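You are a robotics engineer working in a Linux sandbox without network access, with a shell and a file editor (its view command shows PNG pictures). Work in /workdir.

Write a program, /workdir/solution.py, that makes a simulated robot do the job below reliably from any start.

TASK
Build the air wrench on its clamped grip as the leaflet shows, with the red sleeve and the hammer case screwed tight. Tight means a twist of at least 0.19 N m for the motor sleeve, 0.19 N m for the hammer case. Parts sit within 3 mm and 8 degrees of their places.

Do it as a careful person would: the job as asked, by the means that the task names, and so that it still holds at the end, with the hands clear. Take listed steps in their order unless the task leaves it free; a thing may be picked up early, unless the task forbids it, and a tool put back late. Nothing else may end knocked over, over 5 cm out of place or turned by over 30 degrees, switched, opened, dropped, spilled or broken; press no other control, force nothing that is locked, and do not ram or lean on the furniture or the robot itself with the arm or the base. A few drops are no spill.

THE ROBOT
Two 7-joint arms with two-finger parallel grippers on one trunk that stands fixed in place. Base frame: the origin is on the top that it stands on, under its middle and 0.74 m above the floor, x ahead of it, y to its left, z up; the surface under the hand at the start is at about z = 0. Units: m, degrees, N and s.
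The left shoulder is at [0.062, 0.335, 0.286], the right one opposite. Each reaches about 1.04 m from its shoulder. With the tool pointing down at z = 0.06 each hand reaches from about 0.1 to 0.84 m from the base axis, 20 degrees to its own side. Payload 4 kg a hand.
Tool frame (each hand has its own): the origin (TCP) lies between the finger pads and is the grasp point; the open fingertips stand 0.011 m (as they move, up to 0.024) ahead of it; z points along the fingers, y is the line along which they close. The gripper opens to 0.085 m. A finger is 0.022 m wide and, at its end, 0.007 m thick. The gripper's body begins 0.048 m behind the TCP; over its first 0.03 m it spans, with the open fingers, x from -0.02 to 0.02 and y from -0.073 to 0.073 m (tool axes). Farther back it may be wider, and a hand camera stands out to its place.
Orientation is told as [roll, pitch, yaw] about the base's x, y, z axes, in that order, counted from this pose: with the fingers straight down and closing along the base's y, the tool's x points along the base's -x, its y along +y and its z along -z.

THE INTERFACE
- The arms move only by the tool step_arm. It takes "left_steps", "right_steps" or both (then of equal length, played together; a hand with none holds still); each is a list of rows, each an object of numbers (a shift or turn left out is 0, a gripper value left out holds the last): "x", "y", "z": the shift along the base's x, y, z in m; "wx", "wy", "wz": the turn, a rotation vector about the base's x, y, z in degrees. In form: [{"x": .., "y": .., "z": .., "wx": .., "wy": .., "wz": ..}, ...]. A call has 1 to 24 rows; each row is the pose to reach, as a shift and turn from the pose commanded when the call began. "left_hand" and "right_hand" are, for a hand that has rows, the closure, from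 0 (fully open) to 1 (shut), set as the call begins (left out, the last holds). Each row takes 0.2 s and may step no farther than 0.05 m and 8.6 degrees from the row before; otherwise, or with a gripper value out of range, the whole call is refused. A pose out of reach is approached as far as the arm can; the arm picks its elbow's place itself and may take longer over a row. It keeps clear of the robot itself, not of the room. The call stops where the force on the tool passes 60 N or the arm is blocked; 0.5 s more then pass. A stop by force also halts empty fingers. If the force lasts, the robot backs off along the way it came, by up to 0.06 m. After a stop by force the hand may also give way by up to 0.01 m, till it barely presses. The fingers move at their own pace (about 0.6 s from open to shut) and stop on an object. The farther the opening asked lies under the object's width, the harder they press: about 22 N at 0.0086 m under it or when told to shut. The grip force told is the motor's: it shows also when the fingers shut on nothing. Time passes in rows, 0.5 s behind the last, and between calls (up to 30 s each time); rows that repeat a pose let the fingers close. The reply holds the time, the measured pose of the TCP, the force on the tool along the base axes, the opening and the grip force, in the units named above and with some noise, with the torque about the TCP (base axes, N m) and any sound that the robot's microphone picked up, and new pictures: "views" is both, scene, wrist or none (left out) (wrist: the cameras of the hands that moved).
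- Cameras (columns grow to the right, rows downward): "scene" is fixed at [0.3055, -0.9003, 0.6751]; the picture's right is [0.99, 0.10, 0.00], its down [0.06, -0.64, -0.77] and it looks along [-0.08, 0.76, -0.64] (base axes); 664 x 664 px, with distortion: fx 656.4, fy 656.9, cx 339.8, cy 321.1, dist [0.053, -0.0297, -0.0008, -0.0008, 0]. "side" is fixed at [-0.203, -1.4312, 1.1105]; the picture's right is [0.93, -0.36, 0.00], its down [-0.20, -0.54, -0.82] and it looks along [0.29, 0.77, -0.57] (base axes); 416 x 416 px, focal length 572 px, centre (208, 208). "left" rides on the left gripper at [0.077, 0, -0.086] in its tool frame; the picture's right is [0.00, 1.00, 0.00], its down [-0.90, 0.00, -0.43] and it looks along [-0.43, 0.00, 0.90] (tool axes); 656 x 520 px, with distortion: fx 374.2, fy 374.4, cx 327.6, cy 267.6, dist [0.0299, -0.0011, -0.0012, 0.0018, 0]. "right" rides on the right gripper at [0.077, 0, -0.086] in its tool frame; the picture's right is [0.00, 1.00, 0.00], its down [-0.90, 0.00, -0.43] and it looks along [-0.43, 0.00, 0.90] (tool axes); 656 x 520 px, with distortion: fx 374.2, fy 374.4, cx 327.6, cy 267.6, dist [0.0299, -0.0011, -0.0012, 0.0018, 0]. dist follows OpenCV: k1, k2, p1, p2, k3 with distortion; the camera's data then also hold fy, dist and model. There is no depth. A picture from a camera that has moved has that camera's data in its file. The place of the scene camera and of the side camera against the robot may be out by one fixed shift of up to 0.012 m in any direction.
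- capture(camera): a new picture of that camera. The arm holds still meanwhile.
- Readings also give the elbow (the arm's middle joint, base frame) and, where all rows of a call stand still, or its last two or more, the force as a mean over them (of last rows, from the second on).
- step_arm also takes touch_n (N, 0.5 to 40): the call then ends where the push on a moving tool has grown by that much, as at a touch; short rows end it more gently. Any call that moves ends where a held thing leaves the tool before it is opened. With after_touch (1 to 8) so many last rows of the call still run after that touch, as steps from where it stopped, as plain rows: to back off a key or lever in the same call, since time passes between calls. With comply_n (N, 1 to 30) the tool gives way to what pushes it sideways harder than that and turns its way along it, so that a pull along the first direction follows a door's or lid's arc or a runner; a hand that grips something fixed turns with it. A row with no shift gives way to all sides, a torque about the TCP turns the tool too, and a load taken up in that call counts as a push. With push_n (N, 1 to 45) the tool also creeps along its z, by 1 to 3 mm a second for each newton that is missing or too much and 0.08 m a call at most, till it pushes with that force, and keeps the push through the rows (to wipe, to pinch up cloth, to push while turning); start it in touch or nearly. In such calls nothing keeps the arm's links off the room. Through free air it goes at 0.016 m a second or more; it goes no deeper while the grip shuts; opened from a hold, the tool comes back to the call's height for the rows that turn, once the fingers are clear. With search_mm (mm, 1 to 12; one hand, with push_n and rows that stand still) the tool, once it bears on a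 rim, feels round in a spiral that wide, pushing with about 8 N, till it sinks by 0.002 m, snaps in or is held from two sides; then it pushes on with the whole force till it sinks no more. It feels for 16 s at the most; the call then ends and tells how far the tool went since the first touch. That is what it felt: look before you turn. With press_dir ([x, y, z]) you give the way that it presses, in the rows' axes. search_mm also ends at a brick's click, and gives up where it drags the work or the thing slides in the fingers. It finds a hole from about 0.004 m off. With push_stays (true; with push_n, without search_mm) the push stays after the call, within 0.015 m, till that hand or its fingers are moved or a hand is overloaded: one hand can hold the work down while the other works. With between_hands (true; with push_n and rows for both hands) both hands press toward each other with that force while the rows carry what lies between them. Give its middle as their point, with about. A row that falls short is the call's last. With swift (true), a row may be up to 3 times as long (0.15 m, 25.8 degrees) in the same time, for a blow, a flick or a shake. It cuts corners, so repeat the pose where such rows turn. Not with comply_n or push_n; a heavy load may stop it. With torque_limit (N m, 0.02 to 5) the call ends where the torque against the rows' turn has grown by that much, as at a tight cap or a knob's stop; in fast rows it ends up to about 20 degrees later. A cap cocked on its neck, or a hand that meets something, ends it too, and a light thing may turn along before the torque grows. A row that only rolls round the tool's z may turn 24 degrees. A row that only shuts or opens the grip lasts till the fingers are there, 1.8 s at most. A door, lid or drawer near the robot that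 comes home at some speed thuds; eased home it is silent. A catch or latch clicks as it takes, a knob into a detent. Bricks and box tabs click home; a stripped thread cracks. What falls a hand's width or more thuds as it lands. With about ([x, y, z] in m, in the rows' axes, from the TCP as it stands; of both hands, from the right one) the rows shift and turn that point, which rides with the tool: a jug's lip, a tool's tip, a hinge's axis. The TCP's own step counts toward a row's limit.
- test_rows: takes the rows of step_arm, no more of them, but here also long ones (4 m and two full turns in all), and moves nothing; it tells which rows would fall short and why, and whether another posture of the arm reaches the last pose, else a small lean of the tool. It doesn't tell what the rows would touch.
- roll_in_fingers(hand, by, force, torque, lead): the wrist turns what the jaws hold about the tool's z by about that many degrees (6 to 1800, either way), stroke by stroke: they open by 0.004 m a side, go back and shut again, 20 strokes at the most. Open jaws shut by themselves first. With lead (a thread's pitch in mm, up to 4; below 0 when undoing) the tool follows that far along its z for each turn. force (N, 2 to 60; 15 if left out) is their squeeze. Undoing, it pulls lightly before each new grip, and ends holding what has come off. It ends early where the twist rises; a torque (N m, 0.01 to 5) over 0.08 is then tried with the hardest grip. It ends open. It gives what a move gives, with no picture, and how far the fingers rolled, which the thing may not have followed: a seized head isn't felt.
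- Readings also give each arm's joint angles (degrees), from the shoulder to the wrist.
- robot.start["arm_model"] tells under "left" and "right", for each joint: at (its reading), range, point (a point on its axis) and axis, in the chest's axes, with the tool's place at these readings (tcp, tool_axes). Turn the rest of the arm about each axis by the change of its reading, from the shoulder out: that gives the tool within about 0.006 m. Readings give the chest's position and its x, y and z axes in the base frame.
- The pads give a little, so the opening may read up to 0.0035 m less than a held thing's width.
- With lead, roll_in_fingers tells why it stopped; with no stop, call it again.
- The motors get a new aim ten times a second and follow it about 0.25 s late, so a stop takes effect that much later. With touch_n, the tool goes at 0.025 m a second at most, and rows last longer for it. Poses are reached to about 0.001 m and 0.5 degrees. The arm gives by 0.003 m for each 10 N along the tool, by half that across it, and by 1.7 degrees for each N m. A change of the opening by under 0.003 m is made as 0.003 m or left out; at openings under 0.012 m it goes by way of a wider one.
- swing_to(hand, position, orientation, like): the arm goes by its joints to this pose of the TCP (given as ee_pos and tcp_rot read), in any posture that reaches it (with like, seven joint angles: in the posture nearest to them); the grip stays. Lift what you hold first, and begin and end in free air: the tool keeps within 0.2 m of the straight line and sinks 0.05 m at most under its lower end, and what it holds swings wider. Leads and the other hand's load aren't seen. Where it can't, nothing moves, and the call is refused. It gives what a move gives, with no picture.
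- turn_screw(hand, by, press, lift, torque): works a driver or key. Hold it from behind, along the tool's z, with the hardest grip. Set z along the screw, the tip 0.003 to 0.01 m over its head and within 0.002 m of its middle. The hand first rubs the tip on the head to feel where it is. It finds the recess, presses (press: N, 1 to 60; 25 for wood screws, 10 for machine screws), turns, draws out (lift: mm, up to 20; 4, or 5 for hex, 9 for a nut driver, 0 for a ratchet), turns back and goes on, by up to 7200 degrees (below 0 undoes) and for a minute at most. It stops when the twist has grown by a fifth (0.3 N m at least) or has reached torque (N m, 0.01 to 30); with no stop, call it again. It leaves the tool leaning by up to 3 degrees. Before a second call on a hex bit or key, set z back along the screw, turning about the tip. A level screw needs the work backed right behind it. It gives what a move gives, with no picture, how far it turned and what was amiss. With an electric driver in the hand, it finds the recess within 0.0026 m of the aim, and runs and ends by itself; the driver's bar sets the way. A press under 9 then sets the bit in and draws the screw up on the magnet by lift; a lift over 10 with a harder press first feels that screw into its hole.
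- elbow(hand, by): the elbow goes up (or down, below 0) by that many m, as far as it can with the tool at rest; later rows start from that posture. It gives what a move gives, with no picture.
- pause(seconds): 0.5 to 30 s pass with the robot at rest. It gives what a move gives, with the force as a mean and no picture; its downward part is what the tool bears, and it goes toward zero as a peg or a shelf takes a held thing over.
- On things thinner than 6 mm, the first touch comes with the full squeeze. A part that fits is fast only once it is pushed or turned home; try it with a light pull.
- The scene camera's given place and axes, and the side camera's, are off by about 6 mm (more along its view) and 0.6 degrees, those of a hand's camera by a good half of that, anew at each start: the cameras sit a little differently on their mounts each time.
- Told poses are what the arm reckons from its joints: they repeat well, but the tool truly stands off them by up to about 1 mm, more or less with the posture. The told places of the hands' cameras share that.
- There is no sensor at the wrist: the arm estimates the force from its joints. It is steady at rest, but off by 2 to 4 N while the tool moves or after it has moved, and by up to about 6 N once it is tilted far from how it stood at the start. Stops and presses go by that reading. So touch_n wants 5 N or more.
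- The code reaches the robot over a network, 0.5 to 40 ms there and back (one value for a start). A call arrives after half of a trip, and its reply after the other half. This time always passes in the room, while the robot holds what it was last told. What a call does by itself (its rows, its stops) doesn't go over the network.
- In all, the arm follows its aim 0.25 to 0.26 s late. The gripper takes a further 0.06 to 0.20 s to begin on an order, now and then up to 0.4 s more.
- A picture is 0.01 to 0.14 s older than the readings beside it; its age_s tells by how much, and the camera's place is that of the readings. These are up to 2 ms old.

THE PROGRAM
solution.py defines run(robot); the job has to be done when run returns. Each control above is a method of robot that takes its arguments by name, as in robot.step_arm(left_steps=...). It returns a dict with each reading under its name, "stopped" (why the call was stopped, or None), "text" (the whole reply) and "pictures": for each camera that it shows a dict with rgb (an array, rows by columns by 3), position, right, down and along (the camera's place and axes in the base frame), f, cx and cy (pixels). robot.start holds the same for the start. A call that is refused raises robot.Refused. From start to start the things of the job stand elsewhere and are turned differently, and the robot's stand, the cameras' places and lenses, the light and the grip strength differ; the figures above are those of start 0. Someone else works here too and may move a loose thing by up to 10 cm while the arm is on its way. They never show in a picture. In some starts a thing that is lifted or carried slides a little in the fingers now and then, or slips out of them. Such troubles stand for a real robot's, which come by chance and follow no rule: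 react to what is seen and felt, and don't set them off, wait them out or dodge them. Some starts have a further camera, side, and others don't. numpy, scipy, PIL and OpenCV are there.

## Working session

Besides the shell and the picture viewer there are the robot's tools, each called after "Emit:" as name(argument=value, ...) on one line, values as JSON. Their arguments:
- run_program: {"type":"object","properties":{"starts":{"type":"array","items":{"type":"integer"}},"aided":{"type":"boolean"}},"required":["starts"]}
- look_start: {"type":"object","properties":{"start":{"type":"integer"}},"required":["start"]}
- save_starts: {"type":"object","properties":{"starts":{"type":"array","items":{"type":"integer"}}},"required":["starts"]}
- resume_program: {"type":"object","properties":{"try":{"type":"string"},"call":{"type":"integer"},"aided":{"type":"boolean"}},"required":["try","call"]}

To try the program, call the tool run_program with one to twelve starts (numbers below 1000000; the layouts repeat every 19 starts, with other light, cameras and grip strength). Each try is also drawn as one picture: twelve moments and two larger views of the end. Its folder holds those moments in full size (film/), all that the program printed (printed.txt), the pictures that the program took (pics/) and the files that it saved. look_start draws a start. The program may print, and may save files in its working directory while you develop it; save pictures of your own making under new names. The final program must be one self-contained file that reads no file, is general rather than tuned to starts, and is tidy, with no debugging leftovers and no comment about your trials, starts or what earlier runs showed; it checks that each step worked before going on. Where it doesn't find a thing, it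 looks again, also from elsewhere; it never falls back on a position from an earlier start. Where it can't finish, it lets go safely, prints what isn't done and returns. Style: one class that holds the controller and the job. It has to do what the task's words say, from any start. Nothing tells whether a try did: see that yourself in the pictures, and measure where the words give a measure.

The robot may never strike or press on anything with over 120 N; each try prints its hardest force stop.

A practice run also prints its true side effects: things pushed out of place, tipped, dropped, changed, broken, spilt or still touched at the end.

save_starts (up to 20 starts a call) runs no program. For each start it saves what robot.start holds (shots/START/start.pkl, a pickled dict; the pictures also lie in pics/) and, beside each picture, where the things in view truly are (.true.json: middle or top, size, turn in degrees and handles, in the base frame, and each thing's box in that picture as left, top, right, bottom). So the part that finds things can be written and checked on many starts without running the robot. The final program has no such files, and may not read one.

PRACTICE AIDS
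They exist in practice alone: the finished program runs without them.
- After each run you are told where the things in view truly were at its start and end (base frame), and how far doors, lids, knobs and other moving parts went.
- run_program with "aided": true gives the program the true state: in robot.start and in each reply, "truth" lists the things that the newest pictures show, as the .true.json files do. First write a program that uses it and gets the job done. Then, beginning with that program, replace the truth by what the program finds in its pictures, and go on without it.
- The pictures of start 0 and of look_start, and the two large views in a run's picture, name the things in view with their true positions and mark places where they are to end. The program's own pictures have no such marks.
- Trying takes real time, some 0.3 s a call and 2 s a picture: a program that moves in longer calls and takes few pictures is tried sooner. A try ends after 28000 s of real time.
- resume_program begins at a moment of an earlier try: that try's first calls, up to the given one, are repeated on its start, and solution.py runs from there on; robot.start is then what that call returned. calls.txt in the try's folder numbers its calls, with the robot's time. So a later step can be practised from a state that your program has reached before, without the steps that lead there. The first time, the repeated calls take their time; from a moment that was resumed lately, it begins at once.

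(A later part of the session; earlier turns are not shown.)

```bash
cd /workdir; cat src/00_base.py src/10_shapes.py src/12_kinds.py
```

```text
"""Builds the air wrench on its clamped grip, part by part, as the leaflet shows.

The hand cameras are calibrated on the grip, every part is found and measured by
fitting its edges, and each step is looked at before the next one begins.
Shapes are written in millimetres; everything else is in m, degrees and N.
"""
import math
from itertools import product
from types import SimpleNamespace

import cv2
import numpy as np
from numpy.linalg import inv, norm
from scipy.spatial.transform import Rotation

MM = 0.001
X, Y, Z = np.eye(3)
DOWN = np.diag([-1.0, 1.0, -1.0])
HANDS = ("left", "right")
TIGHT = 0.3  # N m; the job asks for 0.19
RACK = 0.0165  # the height of the wooden racks


def record(**fields):
    """Named fields; a record is equal only to itself."""
    return SimpleNamespace(identity=object(), **fields)


def other_than(hand):
    return HANDS[hand == "left"]


# ---------------------------------------------------------------- geometry

def unit(v):
    return v / (norm(v, axis=-1, keepdims=True) + 1e-12)


def turn(axis, degrees):
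    return Rotation.from_rotvec(np.multiply.outer(np.radians(degrees), axis)).as_matrix()


def rotvec(R):
    return Rotation.from_matrix(R).as_rotvec(degrees=True)


def frame(p=(0, 0, 0), R=np.eye(3)):
    T = np.zeros(np.broadcast_shapes(np.shape(p)[:-1], np.shape(R)[:-2]) + (4, 4))
    T[..., :3, :3], T[..., :3, 3], T[..., 3, 3] = R, p, 1
    return T


def spin(degrees):
    return frame(R=turn(Z, degrees))


def shifted(T, by):
    return frame(T[..., :3, 3] + by, T[..., :3, :3])


def turned(T, R, about):
    """The pose turned by R about a point."""
    return frame(about, R) @ frame(-np.asarray(about)) @ T


def apply(T, points):
    origin = T[:3, 3] if T.ndim == 2 else T[:, None, :3, 3]
    return np.asarray(points, float) @ np.swapaxes(T[..., :3, :3], -1, -2) + origin


def wrap(degrees, period=360):
    return (degrees + period / 2) % period - period / 2


def bearing_of(v):
    return math.degrees(math.atan2(v[1], v[0]))


def corners(low, high):
    return np.array([[x, y, z] for x in (low[0], high[0]) for y in (low[1], high[1])
                     for z in (low[2], high[2])], float)


def box_skin(low, high, step):
    """Points all over the outside of a box."""
    ticks = [np.linspace(a, b, math.ceil((b - a) / step) + 1) for a, b in zip(low, high)]
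    points = np.stack(np.meshgrid(*ticks), -1).reshape(-1, 3)
    return points[((points == low) | (points == high)).any(1)] * MM


def ring(radius, z, x=0, y=0, oval=(1, 1)):
    """Edge samples (point, tangent) of a level circle or oval."""
    rx, ry = radius * np.array(oval)
    count = int(np.clip(rx * 2.6, 14, 60))
    a = (np.arange(count) + 0.5) * 2 * np.pi / count
    c, s = np.cos(a), np.sin(a)
    return np.c_[(x + rx * c) * MM, (y + ry * s) * MM, 0 * a + z * MM, -s, c, 0 * a]


def line(a, b, count=None):
    """Edge samples (point, tangent) of a straight edge."""
    a, b = np.array(a, float), np.array(b, float)
    count = count or int(np.clip(norm(b - a) / 2, 3, 24))
    along = (np.arange(count) + 0.5) / count
    return np.c_[(a + np.outer(along, b - a)) * MM, np.tile(unit(b - a), (count, 1))]


def tube(outer, bottom, top, inner=0, x=0, y=0):
    return outer, bottom, top, inner, x, y


def flanks(body, eye):
    """The two straight outlines of a tube as seen from a point."""
    radius, bottom, top, _, x, y = body
    to_eye = eye[:2] / MM - [x, y]
    half = math.acos(min(1.0, radius / (norm(to_eye) + 1e-9)))
    feet = [(x + radius * math.cos(a), y + radius * math.sin(a))
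            for a in math.atan2(to_eye[1], to_eye[0]) + np.array([-half, half])]
    return np.vstack([line((*foot, bottom), (*foot, top)) for foot in feet])


def hidden(tubes, points, eye):
    """Which points lie behind one of the tubes."""
    if not len(tubes):
        return np.zeros(len(points), bool)
    outer, bottom, top, inner, x, y = np.array(tubes, float).T * MM
    skin = 0.3 * MM
    ray = eye - points
    rise = np.where(abs(ray[:, 2:]) < 1e-9, 1e-9, ray[:, 2:])
    a, b = (bottom + skin - points[:, 2:]) / rise, (top - skin - points[:, 2:]) / rise
    enter, leave = np.maximum(np.minimum(a, b), 0), np.minimum(np.maximum(a, b), 1)
    px, py = points[:, :1] - x, points[:, 1:2] - y

    def radius(t):
        return np.hypot(px + t * ray[:, :1], py + t * ray[:, 1:2])

    flat = (ray[:, :2] ** 2).sum(1, keepdims=True) + 1e-12
    nearest = np.clip(-(px * ray[:, :1] + py * ray[:, 1:2]) / flat, enter, leave)
    in_wall = (inner == 0) | (np.maximum(radius(enter), radius(leave)) > inner + skin)
    return ((enter < leave) & (radius(nearest) < outer - skin) & in_wall).any(1)


def inside(tubes, points):
    """Which points lie within the outer wall of one of the tubes."""
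    x, y, z = np.moveaxis(points / MM, -1, 0)
    return np.any([(np.hypot(x - a, y - b) < outer) & (z > bottom) & (z < top)
                   for outer, bottom, top, _, a, b in tubes], 0)


def sample(image, uv, mode=cv2.INTER_LINEAR):
    uv = np.asarray(uv, np.float32)
    return cv2.remap(image, uv[..., 0], uv[..., 1], mode)


def pixel_shifts(span):
    steps = np.arange(-span, span + 1)
    return np.stack(np.meshgrid(steps, steps), -1).reshape(-1, 1, 2)


def robust_step(J, residual, weight, state, scale):
    """One reweighted least-squares step; the parameters have unit priors about -state."""
    step = np.zeros(J.shape[1])
    for _ in range(5):
        w = weight / (1 + ((residual - J @ step) / scale) ** 2)
        step = np.linalg.solve(J.T @ (J * w[:, None]) + np.eye(len(step)),
                               J.T @ (w * residual) - state)
    return step


def twisted(T, twist):
    """The pose moved by a shift and a turn about its own origin, both in base axes."""
    return frame(T[:3, 3] + twist[:3],
                 Rotation.from_rotvec(twist[3:6], degrees=True).as_matrix() @ T[:3, :3])


# ------------------------------------------------------------------ shapes

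def shape(tubes, edges, sides=None, **facts):
    """A body for the cameras: tubes that hide, fixed edges, and tubes with straight outlines."""
    return record(tubes=tubes, edges=np.vstack(edges),
                  sides=tubes if sides is None else sides, **facts)


def skin(tubes):
    """Points all over the outside of some tubes."""
    points = []
    for outer, bottom, top, _, x, y in tubes:
        rings = [(outer, z) for z in np.linspace(bottom, top, int((top - bottom) / 1.4) + 2)]
        rings += [(r, z) for r in np.arange(0.3, outer, 1.4) for z in (bottom, top)]
        for r, z in rings:
            a = np.linspace(0, 2 * np.pi, int(4.5 * r) + 4)
            points.append(np.c_[x + r * np.cos(a), y + r * np.sin(a), 0 * a + z])
    return np.vstack(points) * MM


def fingertip(width):
    """How far the fingertips stand ahead of the TCP at this opening."""
    return 0.0109 + 0.94 * (math.sqrt(0.05715 ** 2 - (width / 2 - 0.0049) ** 2) - 0.043)


def finger_hulls(width):
    """Convex pieces of the gripper that its own camera sees, in the tool frame."""
    tip, gap = fingertip(width), width / 2
    hulls = [corners((-0.02, -0.042, -0.08), (0.02, 0.042, -0.048))]
    for side in ([1, 1, 1], [1, -1, 1]):
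        link = np.vstack([corners((-0.015, gap + 0.005, tip - 0.052), (0.015, gap + 0.032, tip - 0.042)),
                          corners((-0.02, 0.005, -0.09), (0.02, 0.072, -0.07))])
        hulls += [corners((-0.011, gap, tip - 0.038), (0.011, gap + 0.0075, tip)) * side,
                  corners((-0.011, gap, tip - 0.045), (0.011, gap + 0.0135, tip - 0.007)) * side,
                  link * side]
    return hulls


def finger_skin(opening, width):
    """Points on both fingers while they close from an opening to a width, in the tool frame."""
    gap, tip = opening / 2 / MM, fingertip(width) / MM
    finger = np.vstack([box_skin((-11, gap - 2, tip - 14), (11, gap + 7.5, tip), 4),
                        box_skin((-11, gap + 4, tip - 40), (11, gap + 13.5, tip - 7), 6),
                        box_skin((-15, gap + 5, tip - 55), (15, gap + 32, tip - 39), 8),
                        box_skin((-20, gap - 2, tip - 54), (20, gap + 14, tip - 42), 8)])
    return np.vstack([finger, finger * [1, -1, 1]])


def hand_skin():
    """Points on the palm, the cameras and the wrist, in the tool frame."""
    a = np.radians(np.arange(0, 360, 20))
    rings = [np.c_[r * np.cos(a), r * np.sin(a), 0 * a - back] * MM
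             for r, backs in ((38, range(103, 170, 15)), (48, range(170, 360, 20))) for back in backs]
    return np.vstack(rings + [box_skin(low, high, 14) for low, high in (
        ((-20, -42, -103), (20, 42, -48)), ((-20, -72, -90), (20, 72, -62)), ((40, -15, -116), (97, 15, -80)),
        ((35, -45, -170), (82, 45, -137)), ((-56, -18, -122), (-33, 18, -83)))])


def grip_shape():
    """The clamped grip: x along the handle, z from the bench."""
    tubes = [tube(29.9, 0, 32), tube(25.3, 0, 36), tube(25.3, 36, 40.5, 15.4)]
    tubes += [tube(2, 40, 100, 0, 0, y) for y in (-24, 24)]
    tubes += [tube(17, 0, 33, 0, x) for x in range(42, 120, 12)]
    tubes += [tube(10, 0, 38, 0, 96, y) for y in (-23, -8, 8, 23)]
    edges = [ring(29.9, 32.1), ring(25.33, 40.5), ring(15.38, 40.5), line((-40, -35, 6), (-40, 35, 6))]
    for side in (-1, 1):
        edges += [ring(5.2, 8, -32, 37 * side), ring(5.2, 8, 136, 37 * side), ring(6.1, 39.6, 96, 23 * side),
                  line((-35, 45.8 * side, 6), (125, 45.8 * side, 6))]
    tops = [np.mgrid[x0:x1:1.4, y0:y1:1.4, z:z + 1].reshape(3, -1).T * MM for x0, x1, y0, y1, z in (
        (-41, 145, -46, 47, 6), (25, 135, -17, 18, 38), (85, 107, -31, 32, 44), (135, 163, -7, 8, 27))]
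    bolts = [tube(5.2, 6, 12, 0, x, y) for x in (-32, 136) for y in (-37, 37)]
    return shape(tubes, edges, [tube(1.94, 42, 93, 0, 0, y) for y in (-24, 24)],
                 skin=np.vstack([skin(tubes + bolts), *tops]))


def pad_shape(side):
    """The light side face of an open finger pad, with spots that are light and dark, in the tool frame."""
    edges = [line((11, y * side, -24), (11, y * side, 7)) for y in (44.35, 49.45)]
    edges += [line((11, 44.8 * side, z), (11, 49 * side, z), 12) for z in (-25.86, 8.4)]

    def spots(ys, top, end):
        sides = [line((11, y * side, -24), (11, y * side, top)) for y in ys]
        return np.vstack(sides + [line((11, 45 * side, end), (11, 49 * side, end), 8)])[:, :3]

    return shape([], edges, light=spots((45, 48.8), 6, -25.2), dark=spots((43.7, 50.2), -2, -26.6))


GRIP, PADS, HAND_SKIN = grip_shape(), (pad_shape(-1), pad_shape(1)), hand_skin()

# The robot's own stand as balls (x, y, z, radius): the trunk with its foot, and the two arms' bases.
STAND = np.array([[0, 0, z, 0.045 if z < 0.09 else 0.025] for z in np.arange(0.02, 0.9, 0.03)]
                 + [[0.06, y, z, 0.047] for y in (-0.33, 0.33) for z in np.arange(0.02, 0.3, 0.03)])


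# ------------------------------------------------------------------- parts

def notches(z):
    edges = []
    for side in (-1, 1):
        edges += [line((22.3 * side, y, z), (25.3 * side, y, z), 5) for y in (-2.35, 2.35)]
        edges.append(line((21.6 * side, -1.8, z), (21.6 * side, 1.8, z), 5))
    return edges


def slots(z):
    pair = np.vstack([line((9, y, z), (18, y, z), 6) for y in (-2.2, 2.2)])
    return [np.c_[pair[:, :3] @ R.T, pair[:, 3:] @ R.T] for R in turn(Z, np.arange(0, 360, 60))]


def lugs(z):
    """The outline of the anvil's hub with its two round lugs."""
    hub, lug = ring(12.7, z), ring(6.8, z, 13.6)
    lug = lug[lug[:, 0] > 0.0126]
    return [hub[abs(hub[:, 0]) < 0.0102], lug, lug * [-1, 1, 1, -1, 1, 1]]


def block(x, y, bottom, top):
    """The twelve edges of a box, given by its least and greatest x and y."""
    edges = [line((a, b, bottom), (a, b, top)) for a in x for b in y]
    for z in (bottom, top):
        edges += [line((x[0], b, z), (x[1], b, z), 6) for b in y]
        edges += [line((a, y[0], z), (a, y[1], z), 4) for a in x]
    return edges


def standing(material, level, outer, inner=0, tilt=0):
    """A way to stand, and the coloured ring (its level and radii) that gives it away from above."""
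    return record(material=material, tilt=tilt, R=turn(Y, tilt), level=level * MM, ring=(outer, inner))


def lying(material, tilt=90, roll=90):
    """A way to lie or lean, by the angle of the part's axis from the vertical."""
    return record(material=material, tilt=tilt, R=turn(Y, tilt) @ turn(Z, roll), level=None, ring=None)


def hold(width, level, depth, azimuths=range(0, 360, 10), sides=(0, -8, 8), endwise=False):
    """A place to grip a part: its width and level there, and how far the fingertips pass that.

    It lists the grasps by azimuth, by pitch (the tool's angle to the part's axis) and by the shift along the pads.
    """
    pitches = (90,) if endwise else (0, 15, 30, 35, 40, 45, 50, 55, 65, 75, 90, 105, 120, 130, 135, 145, 165, 180)
    grasps = np.array(list(product(azimuths, {wrap(side * pitch) for pitch in pitches for side in (1, -1)}, sides)))
    return record(width=width * MM, centre=Z * level * MM, depth=depth * MM, grasps=grasps,
                  R=turn(Z, grasps[:, 0]) @ turn(X if endwise else Y, grasps[:, 1]) @ DOWN)


def kind(name, tubes, edges, ways, holds, sides=slice(None), period=0, usual=1, reversible=False, rolls=True):
    """A sort of part. Its frame has z along its axis, from the end that goes in first.

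    ways are the ways in which it rests, the usual ones first. It is built in by the first of its holds.
    period is the turn after which it looks the same (0: any).
    """
    points, height = skin(tubes), max(t[2] for t in tubes) * MM
    material = " ".join(way.material for way in ways)
    leanings = [lying(material, tilt, roll) for tilt in range(13, 90 if reversible else 180, 13)
                for roll in (90, 0)[:2 - rolls] if all(abs(tilt - way.tilt) > 8 for way in ways)]
    for way in ways + leanings:
        way.T = frame(R=way.R) @ frame(-Z * height / 2)
        way.T = shifted(way.T, -Z * apply(way.T, points)[:, 2].min())
        way.level = way.level or apply(way.T, Z * height / 2)[2] + 0.002
    return shape(tubes, edges, tubes[sides], name=name, ways=ways, usual=ways[:usual], leanings=leanings, holds=holds,
                 period=period, reversible=reversible, rolls=rolls, skin=points, height=height,
                 radius=norm(points[:, :2], axis=1).max())


def plate(name, material, pocket_up):
    flat, hollow = (0, 12) if pocket_up else (12, 0)
    tubes = [tube(25.9, *sorted((flat, 6)), 6.5), tube(25.9, *sorted((6, hollow)), 14.4)]
    edges = [ring(25.8, 11.9), ring(25.8, 0.1), ring(7.25, flat), ring(15.3, hollow), ring(6.4, 6)]
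    ways = [standing(material, 12, 25, 16), standing(material, 12, 25, 16, 180), lying(material)]
    return kind(name, tubes, edges + notches(12) + notches(0), ways, [hold(52, 7, 4.5)], period=180)


BEARING = kind(
    "bearing", [tube(13.9, 0, 10, 6.2)],
    [ring(r, z) for z in (0, 10) for r in (11.78, 8.16)] + [ring(r, z) for z in (0.5, 9.5) for r in (13.75, 6.5)],
    [standing("red wall brown", 10, 12, 8), lying("grey wall")], [hold(28, 8, 3), hold(28, 5, 3)], reversible=True)
BRONZE, ALLOY = plate("bronze plate", "brass wood", False), plate("alloy plate", "grey", True)
ROTOR = kind(
    "rotor", [tube(5.9, 0, 12.5), tube(18.9, 12.5, 52.3), tube(5.9, 52.3, 82)],
    [ring(18.9, 12.8), ring(18.9, 52.3), ring(4.7, 82.3), ring(5, 0)] + slots(52.3) + slots(12.5),
    [standing("grey", 52, 18), lying("grey wall")], [hold(12, 66, 8), hold(38, 38, 9)], period=60)
CYLINDER = kind(
    "cylinder", [tube(25.9, 0, 40, 20.5)],
    [ring(25.85, z) for z in (0.1, 39.9)] + [ring(1, z, oval=(20.3, 22)) for z in (0, 40)] + notches(40) + notches(0),
    [standing("grey", 40, 26, 21), lying("grey wall")], [hold(52, 25, 8)], period=180, reversible=True)
VANE = kind(
    "vane", [tube(1.5, 0, 40, 0, x) for x in (-4, -2, 0, 2, 4)], block((-5.5, 5.5), (-1.5, 1.5), 0, 40),
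    [standing("brown red", 40, 3), lying("brown red"), lying("brown red", roll=0)],
    [hold(3, 34, 5, (0, 180), (-4.5, 4.5)), hold(11, 31, 5, (90, 270)), hold(40, 20, 3, (90, 270), endwise=True)],
    sides=slice(0), period=180, reversible=True, rolls=False)
SLEEVE = kind(
    "sleeve", [tube(30, 0, 82, 27)], [ring(r, z) for z in (0, 82) for r in (29.95, 27.4)],
    [lying("red"), standing("red", 82, 30, 26), standing("red", 82, 30, 26, 180)],
    [hold(60, 60, 9), hold(60, 41, 7)], usual=2, reversible=True)
CAGE = kind(
    "cage", [tube(21.95, 0, 22, 6), tube(21.95, 22, 43.6, 9.45)],
    [ring(21.9, 43.5), ring(21.9, 0.3), ring(9.45, 43.6), ring(5.9, 22), ring(6.5, 0)]
    + [ring(4.42, 43.6, x) for x in (-15.55, 15.55)],
    [standing("grey", 44, 21, 10), standing("grey", 44, 21, 8, 180), lying("grey wall")],
    [hold(44, 28, 8), hold(44, 18, 8)], period=180)
PIN = kind(
    "pin", [tube(3.9, 0, 29.3)], [ring(3.25, 29.3), ring(3.9, 0.6)], [standing("grey", 29, 3.2), lying("grey wall")],
    [hold(8, 23, 5), hold(8, 27, 2.5), hold(29.5, 14.6, 3, endwise=True)], reversible=True)
BUSH = kind(
    "bush", [tube(8.8, 0, 12, 4.5)], [ring(r, z) for z in (0.2, 11.8) for r in (8.72, 4.6)],
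    [standing("brass wood", 12, 8.5, 4.5), lying("brass wood")],
    [hold(18, 9, 3.5), hold(12, 6, 7, endwise=True)], reversible=True)
SPRING = kind(
    "spring", [tube(8.3, 0, 18, 6.5)], [ring(r, z) for z in (0.5, 18) for r in (8.3, 6.5)],
    [standing("grey", 17, 8, 5.5), lying("grey wall")], [hold(16.6, 14, 4), hold(18, 9, 7, endwise=True)], reversible=True)
ANVIL = kind(
    "anvil", [tube(3.9, 0, 27.3), tube(10, 37, 66.4), tube(6.8, 27.3, 37, 0, 13.6), tube(6.8, 27.3, 37, 0, -13.6),
              tube(12.7, 27.3, 37), tube(6.3, 66.4, 81.4)],
    [ring(3.3, 1), ring(10, 37), ring(10, 66.4)] + lugs(27.3) + lugs(37) + block((-6.1, 6.1), (-6.1, 6.1), 66.4, 81.4),
    [lying("grey wall", 96.4), standing("grey", 37, 12, 0, 180)],
    [hold(20, 55, 5), hold(7.8, 13, 6), hold(12.7, 76, 5, range(0, 360, 90))],
    sides=slice(4), period=180)
CASE = kind(
    "case", [tube(26.1, 0, 7.9, 24), tube(29.8, 7.9, 13, 24), tube(27.45, 20, 53, 24), tube(15.6, 63.9, 81.3, 10.5),
             tube(28.6, 13, 20, 24), tube(26, 53, 57.5, 10.5), tube(24.1, 57.5, 60.7, 10.5), tube(15.6, 60.7, 64, 10.5)],
    [ring(24.15, 0), ring(29.8, 7.9), ring(24.1, 60.7), ring(15.6, 63.9), ring(15.55, 80), ring(13, 81.3),
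     ring(10.55, 80.5)],
    [lying("grey wall", 94.2), standing("grey", 62, 26), standing("grey", 78, 27, 22, 180)],
    [hold(54.7, 46, 9), hold(55, 32, 7)], sides=slice(4), usual=2)
KINDS = (SLEEVE, BRONZE, CASE, ROTOR, CYLINDER, CAGE, ALLOY, ANVIL, BEARING, BUSH, VANE, SPRING, PIN)

# Materials by their colour against the bench: log(red / green), log(blue / green).
MATERIALS = {"bench": (0.0, 0.0), "grey": (0.19, 0.14), "blue": (0.02, 0.3), "brass": (0.42, -0.52),
             "wood": (0.42, -0.25), "brown": (0.66, -0.22), "red": (0.7, 0.02), "wall": (0.42, 0.15)}
```

```bash
cd /workdir; cat src/14_maps.py src/16_steps.py src/20_class.py
```

```text
# -------------------------------------------------------------------- maps

CELL = 2 * MM
MAP_ORIGIN = np.array([-0.128, -0.8])
MAP_SHAPE = (512, 800)


def cells_of(points):
    cells = np.round((points[..., :2] - MAP_ORIGIN) / CELL).astype(int).clip(0, np.array(MAP_SHAPE) - 1)
    return cells[..., 0], cells[..., 1]


def relief(points):
    """A map with the height of the highest point in each cell."""
    heights = np.zeros(MAP_SHAPE, np.float32)
    np.maximum.at(heights, cells_of(points), points[:, 2])
    return heights


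def grown(layer, by):
    size = 2 * round(by / CELL) + 1
    layer = layer.astype(np.uint8) if layer.dtype == bool else layer
    return cv2.dilate(layer, cv2.getStructuringElement(cv2.MORPH_ELLIPSE, (size, size)))


def opened(mask, radius):
    """The mask without what is too narrow for a disc of this radius."""
    return grown(1 - grown(mask == 0, radius), radius)


def loose_part(sort, T, **facts):
    """A part at rest. laid_out: the robot put it there; sure: its ends, though they look alike, are told apart."""
    return record(**{"sort": sort, "T": T, "failures": [], "laid_out": False, "sure": False, **facts})


def end_for_end(sort, T):
    return T @ frame(Z * sort.height, turn(Y, 180))


def middle_of(part):
    return apply(part.T, Z * part.sort.height / 2)


def upright(part):
    return abs(part.T[2, 2]) > 0.995


def points_of(part):
    return apply(part.T, part.sort.skin)


def overlap(part, other):
    """Whether two parts would take up the same piece of the bench."""
    a, b = (set(zip(*cells_of(points_of(p)[::3]))) for p in (part, other))
    return len(a & b) > 0.2 * min(len(a), len(b))


def around(point, radius):
    """The cells of the map that lie this near to a point."""
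    row, column = (int(index) for index in cells_of(np.asarray(point)))
    return cv2.circle(np.zeros(MAP_SHAPE, np.uint8), (column, row), round(radius / CELL), 1, -1)


# ------------------------------------------------------------- the leaflet

def step(sort, z, entry, host, yaw=0, at=(0, 0), free=None, across=90, outside=0, pitches=(0,), lead=0, rides=False):
    """One part's seat in the grip's frame, and the way in.

    From the level entry on it may touch something; at the level free it is let go to slide home, or screwed.
    host is the earlier step that it is lined up with; if it rides on that, it turns with it.
    across bounds the angle between the jaws' travel and the handle, outside keeps the tool off the axis,
    and lead is the pitch of its thread.
    """
    return record(sort=sort, seat=frame(np.array([*at, z]) * MM, turn(Z, yaw)), entry=entry * MM, host=host,
                  free=(free or z) * MM, bears=bool(lead or not free), across=across, outside=outside * MM,
                  pitches=pitches, lead=lead, rides=rides, done=False)


def leaflet():
    bearing = step(BEARING, 36.5, 40.5, None, across=20)
    bronze = step(BRONZE, 40.5, 101, None, 90, across=20)
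    rotor = step(ROTOR, 40.3, 52.5, bronze)
    cylinder = step(CYLINDER, 52.5, 101, rotor, 90, across=50)
    vanes = [step(VANE, 52.5, 92.5, rotor, yaw, 14.4 * turn(Z, yaw)[:2, 0], free=74, outside=18, rides=True)
             for yaw in range(0, 360, 60)]
    alloy = step(ALLOY, 92.5, 122.5, rotor, 90, across=50)
    upper = step(BEARING, 98.5, 122.5, alloy, free=100.5)
    sleeve = step(SLEEVE, 32.5, 105, alloy, free=37, lead=1.5)
    cage = step(CAGE, 108.5, 122.5, upper, 90)
    pins = [step(PIN, 123, 152.5, cage, at=(0, y), free=136, rides=True) for y in (-15.55, 15.55)]
    bush = step(BUSH, 122.5, 152.5, cage, free=148)
    spring = step(SPRING, 134.5, 152.5, cage, free=143.5)
    anvil = step(ANVIL, 125.5, 153, cage, 90, pitches=(40, 45, 50, 55))
    case = step(CASE, 106.5, 207, cage, free=111.5, lead=1.5)
    return [bearing, bronze, rotor, cylinder, *vanes, alloy, upper, sleeve, cage, *pins, bush, spring, anvil, case]


class Builder:
    """The controller and the job. InterruptedError ends one attempt, RuntimeError the whole job."""

    def __init__(self, robot):
        self.robot, self.state = robot, robot.start
        self.arm = {hand: self.read_arm(hand) for hand in HANDS}
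        self.aim = {hand: self.pose(hand) for hand in HANDS}
        self.told = {hand: inv(self.pose(hand)) @ self.told_camera(robot.start["pictures"][hand]) for hand in HANDS}
        self.mount = dict(self.told)
        self.dazzled = None
        self.bench = -0.0006
        self.room = np.zeros(MAP_SHAPE, np.float32)
        self.wood = np.zeros(MAP_SHAPE, np.uint8)
        self.grip = {}
        self.parts = []
        self.steps = leaflet()
        self.held = None
        self.rest = {"left": self.station(0.4, 0.26), "right": self.station(0.4, -0.52)}
        self.parked = set()
        self.trail = None
        self.traces = {}
        self.phantoms = []

    def log(self, *words):  #D
        def show(w):  #D
            if isinstance(w, np.ndarray): return "[" + " ".join("%.1f" % x for x in w.ravel()) + "]"  #D
            return "%.2f" % w if isinstance(w, float) else str(w)  #D
        with open("log.txt", "a") as f: print("%.0f" % self.state["time"], *map(show, words), file=f)  #D
  #D
    # ------------------------------------------------------------ the arms

    def pose(self, hand):
        R = Rotation.from_euler("xyz", self.state[hand + "_tcp_rot"], degrees=True).as_matrix()
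        return frame(self.state[hand + "_ee_pos"], R @ DOWN)

    def width(self, hand):
        return self.state[hand + "_gripper_width"]

    def joints(self, hand):
        return np.array([self.state[hand + "_joint angles"]])

    def read_arm(self, hand):
        model = self.state["arm_model"][hand]
        arm = record(at=np.array(model["at"]), range=np.array(model["range"]), axes=unit(np.array(model["axis"])),
                     points=np.vstack([model["point"], model["tcp"]]) + self.state["chest position"],
                     tool=np.array(model["tool_axes"]).T)
        points, axes, tool = (value[0] for value in self.chain(arm, np.zeros((1, 7))))
        arm.signs, arm.upright = np.round(axes.sum(1)), tool[:3, :3]
        arm.shoulder, arm.lengths = np.r_[points[0, :2], points[1, 2]], np.diff(points[1::2, 2])
        return arm

    @staticmethod
    def chain(arm, joints):
        """The joints' places and axes and the tool's pose, for rows of joint angles."""
        R, points, axes = np.tile(np.eye(3), (len(joints), 1, 1)), [np.tile(arm.points[0], (len(joints), 1))], []
        for j, axis in enumerate(arm.axes):
            axes.append(R @ axis)
            R = R @ turn(axis, joints[:, j] - arm.at[j])
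            points.append(points[-1] + R @ (arm.points[j + 1] - arm.points[j]))
        return np.stack(points, 1), np.stack(axes, 1), frame(points[-1], R @ arm.tool)

    def postures(self, hand, tools):
        """Joint angles with the elbow up for these tool poses, and the degrees left to the nearest limit."""
        arm = self.arm[hand]
        upper, fore, wrist = arm.lengths
        reach = tools[:, :3, 3] - wrist * tools[:, :3, 2] - arm.shoulder
        length = norm(reach, axis=1)
        bend = np.arccos(np.clip((length ** 2 - upper ** 2 - fore ** 2) / (2 * upper * fore), -1, 1))
        lean = np.arccos(reach[:, 2] / length) - np.arctan2(fore * np.sin(bend), upper + fore * np.cos(bend))
        heading, lean, bend = np.degrees([np.arctan2(reach[:, 1], reach[:, 0]), lean, bend])
        M = np.swapaxes(turn(Z, heading) @ turn(Y, lean + bend), 1, 2) @ tools[:, :3, :3] @ arm.upright.T
        hand_joints = np.degrees(np.c_[np.arctan2(M[:, 1, 2], M[:, 0, 2]), np.arccos(np.clip(M[:, 2, 2], -1, 1)),
                                       np.arctan2(M[:, 2, 1], -M[:, 2, 0])])
        flipped = abs(hand_joints[:, 0]) > 110
        hand_joints[flipped] = hand_joints[flipped] * [1, -1, 1] + [180, 0, 180]
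        joints = wrap(np.c_[heading, lean, 0 * lean, bend, hand_joints] * arm.signs)
        spare = np.minimum(joints - arm.range[:, 0], arm.range[:, 1] - joints) * [1, 1, 1, 2, 1, 1, 0.6]
        return joints, np.minimum(spare.min(1), bend - 20)

    def links(self, hand, joints):
        """Points along the arm from above the shoulder to the palm, for rows of joint angles."""
        points = self.chain(self.arm[hand], joints)[0]
        return np.stack([points[:, j] + share * (points[:, j + 2] - points[:, j])
                         for j, shares in ((1, (0.4, 0.55, 0.7, 0.85)), (3, (0, 0.2, 0.4, 0.6, 0.8)),
                                           (5, (0, 0.2, 0.4, 0.6, 0.8))) for share in shares], 1)

    def distance_to(self, hand, points):
        """How far points are from the middle line of an arm as it stands."""
        arm = np.vstack([self.links(hand, self.joints(hand))[0], self.pose(hand)[:3, 3]])
        return norm(points[..., None, :] - arm, axis=-1).min(-1)

    # --------------------------------------------------------------- moving

    @staticmethod
    def between(A, B, stride):
        shift, twist = B[:3, 3] - A[:3, 3], rotvec(B[:3, :3] @ A[:3, :3].T)
        count = max(1, math.ceil(norm(shift) / stride), math.ceil(norm(twist) / 8))
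        return [twisted(A, np.r_[shift, twist] * (k + 1) / count) for k in range(count)]

    def rows(self, hand, poses):
        A = self.aim[hand]
        return [dict(zip(("x", "y", "z", "wx", "wy", "wz"),
                         map(float, np.r_[T[:3, 3] - A[:3, 3], rotvec(T[:3, :3] @ A[:3, :3].T)]))) for T in poses]

    def move(self, hand, goal, stride=0.04, opening=None, **options):
        """Goes straight to a pose, by so much a row; whether a touch ended it early."""
        poses = self.between(self.aim[hand], goal, stride)
        if opening is not None:
            options[hand + "_hand"] = float(np.clip(1 - opening / 0.085, 0, 1))
        for first in range(0, len(poses), 24):
            start, part = self.aim[hand], poses[first:first + 24]
            self.state = self.robot.step_arm(**{hand + "_steps": self.rows(hand, part)}, **options)
            if self.state["stopped"] and "on the row's line" in self.state["text"]:
                way = part[-1][:3, 3] - start[:3, 3]
                share = (self.pose(hand)[:3, 3] - start[:3, 3]) @ way / (way @ way + 1e-12)
                self.aim[hand] = shifted(part[-1], (np.clip(share, 0, 1) - 1) * way)
                self.check_hold()
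                return True
            self.check_arrival(hand, part[-1])
        return False

    def check_arrival(self, hand, goal):
        stopped, here = self.state["stopped"], self.pose(hand)
        short = norm(here[:3, 3] - goal[:3, 3]) > 0.008 or norm(rotvec(here[:3, :3] @ goal[:3, :3].T)) > 3
        self.aim[hand] = here if stopped or short else goal
        self.parked.discard(hand)
        if stopped or short: self.log("STOP", hand, (stopped or "")[:90], (here[:3, 3] - goal[:3, 3]) / MM, here[:3, 3] / MM, "" if stopped else self.state["text"][-400:])  #D
        self.check_hold()
        if stopped or short:
            raise InterruptedError(f"the {hand} arm was held up")

    def check_hold(self):
        """Gives the held part up as lost when the fingers no longer stand as wide as it is."""
        held = self.held
        if held and not -min(0.005, 0.7 * held.hold.width) < self.width(held.hand) - held.hold.width < 0.0025:
            self.held, self.trail = None, apply(self.pose(held.hand) @ held.T, Z * held.sort.height / 2)
            self.log("LOST", held.sort.name, self.width(held.hand) / MM, self.trail / MM)  #D
            raise InterruptedError(f"the {held.sort.name} is not in the fingers")

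    def nudge(self, hand, by, **options):
        return self.move(hand, shifted(self.aim[hand], by), **options)

    def trim(self, hand, goal, within):
        """Corrects the aim till the tool reads this near to the goal across the vertical."""
        for _ in range(3):
            miss = (goal[:3, 3] - self.pose(hand)[:3, 3]) * [1, 1, 0]
            self.log("    trim", miss[:2] / MM, rotvec(goal[:3, :3] @ self.pose(hand)[:3, :3].T))  #D
            if norm(miss) < within:
                break
            self.nudge(hand, miss)

    def swing(self, hand, goal, joints=None, splits=3):
        """Goes to a pose by the joints; a swing that is refused is made in halves."""
        joints = self.postures(hand, goal[None])[0] if joints is None else joints
        orientation = Rotation.from_matrix(goal[:3, :3] @ DOWN).as_euler("xyz", degrees=True)
        before, t0 = self.joints(hand), self.state["time"]  #D
        try:
            self.state = self.robot.swing_to(hand=hand, position=goal[:3, 3].tolist(),
                                             orientation=orientation.tolist(), like=joints[0].tolist())
        except self.robot.Refused as refusal:
            self.log("REFUSED", refusal, self.joints(hand), joints)  #D
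            if not splits:
                raise InterruptedError(f"the {hand} arm finds no way") from refusal
            middle = (self.joints(hand) + joints) / 2
            self.swing(hand, self.chain(self.arm[hand], middle)[2][0], middle, splits - 1)
            self.swing(hand, goal, joints, splits - 1)
        else:
            self.log("    swing", hand, abs(self.joints(hand) - before).max(), self.state["time"] - t0, self.joints(hand), abs(self.joints(hand) - joints).max())  #D
            self.check_arrival(hand, goal)

    def route(self, hand, goal):
        """By how much both ends of a swing are best raised, and whether it then clears all that is known."""
        start, idle = self.aim[hand], other_than(hand)
        points = [finger_skin(self.width(hand), self.width(hand))[::3], HAND_SKIN[::2]]
        if self.held and self.held.hand == hand:
            points.append(apply(self.held.T, self.held.sort.skin[::9]))
        heights = self.heights()
        tall = heights * (heights > 0.31)
        ceiling = np.maximum(grown(heights - tall, 0.02).clip(0.04, None) + 0.02, grown(tall, 0.004))
        drift = self.joints(hand) - self.postures(hand, start[None])[0]
        options = []
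        for lifts in sorted(product((0, 0.03, 0.06, 0.1, 0.15, 0.21, 0.28), repeat=2), key=sum):
            joints, spare = self.postures(hand, shifted(np.array([start, goal]), np.outer(lifts, Z)))
            path = np.linspace(joints[0] + drift[0], joints[1], 40)
            swept = apply(self.chain(self.arm[hand], path)[2], np.vstack(points))
            fouls = (swept[..., 2] < ceiling[cells_of(swept)]).sum() + 1e6 * (spare[np.array(lifts) > 0] < 5).sum()
            if idle not in self.parked:
                fouls += 6 * (self.distance_to(idle, swept[::2, ::3]) < 0.1).sum()
            if not fouls:
                return *lifts, True
            options.append((fouls + 100 * sum(lifts), lifts))
        return *min(options)[1], False

    def hop(self, hand, goal):
        """Goes up as far as needed, and swings to above a pose."""
        for again in (False, True):
            first, last, clear = self.route(hand, goal)
            if not first or again and not clear:
                break
            self.nudge(hand, Z * first, stride=0.025)
        if not clear: self.log("  UNCLEAR", hand, self.aim[hand][:3, 3] / MM, goal[:3, 3] / MM, last)  #D
        self.swing(hand, shifted(goal, Z * last))

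    def cross(self, hand, goal, opening=None):
        """Goes up, across and down to a pose; by way of the open bench where the direct way isn't clear."""
        if not self.route(hand, goal)[2]:
            self.log("  DETOUR")  #D
            idle_near = other_than(hand) not in self.parked
            y = 0.45 * (self.arm[hand].shoulder[1] + goal[1, 3]) / 2
            self.hop(hand, self.rest[hand] if idle_near else self.station(0.42, y, 0.38))
        self.hop(hand, goal)
        if self.aim[hand][2, 3] > goal[2, 3] + 0.002 or opening:
            self.move(hand, goal, 0.025, opening)

    def travel(self, hand, goal, opening=None):
        self.park(other_than(hand))
        self.cross(hand, goal, opening)

    @staticmethod
    def station(x, y, z=0.4, pitch=0):
        """The tool's pose that puts its camera at this place."""
        return frame([x, y, z], turn(Y, pitch) @ turn(Z, 180) @ DOWN) @ frame([-0.077, 0, 0.086])

    def park(self, hand):
        if hand not in self.parked:
            self.cross(hand, self.rest[hand])
            self.parked.add(hand)

    def look(self, hand):
        reply = self.robot.capture(camera=hand)
        self.state = {**self.state, **reply}
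        idle = other_than(hand)
        arm = self.links(idle, self.joints(idle))[0]
        view = self.make_view(reply["pictures"][hand], hand, self.pose(hand), self.width(hand),
                              np.vstack([STAND, np.c_[arm, np.full(len(arm), 0.06)]]))
        for hull in finger_hulls(self.width(idle))[1:] * (idle not in self.parked):
            self.blank(view, view.clear, apply(self.pose(idle), hull))
        self.save(view)  #D
        return view

    def save(self, view):  #D
        import pickle  #D
        self.shots = getattr(self, "shots", 0) + 1  #D
        self.log("    look", self.shots)  #D
        keep = {k: getattr(view, k) for k in ("hand", "tool", "width", "focal", "centre", "dist")}  #D
        with open("views.pkl", "ab") as f:  #D
            pickle.dump(dict(keep, n=self.shots, truth=self.state.get('truth'), mount=dict(self.mount), grip=dict(self.grip), bench=self.bench,  #D
                             held=self.held and (self.held.sort.name, self.held.T, self.pose(self.held.hand), self.held.hand),  #D
                             parts=[(p.sort.name, '', p.T) for p in self.parts], room=self.shots == 15 and (self.room, self.wood),  #D
                             stack=[(s.sort.name, s.seat) for s in self.steps if s.done],  #D
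                             jpg=cv2.imencode(".jpg", view.soft, [1, 97, cv2.IMWRITE_JPEG_SAMPLING_FACTOR, cv2.IMWRITE_JPEG_SAMPLING_FACTOR_444])[1]), f)  #D
  #D
```

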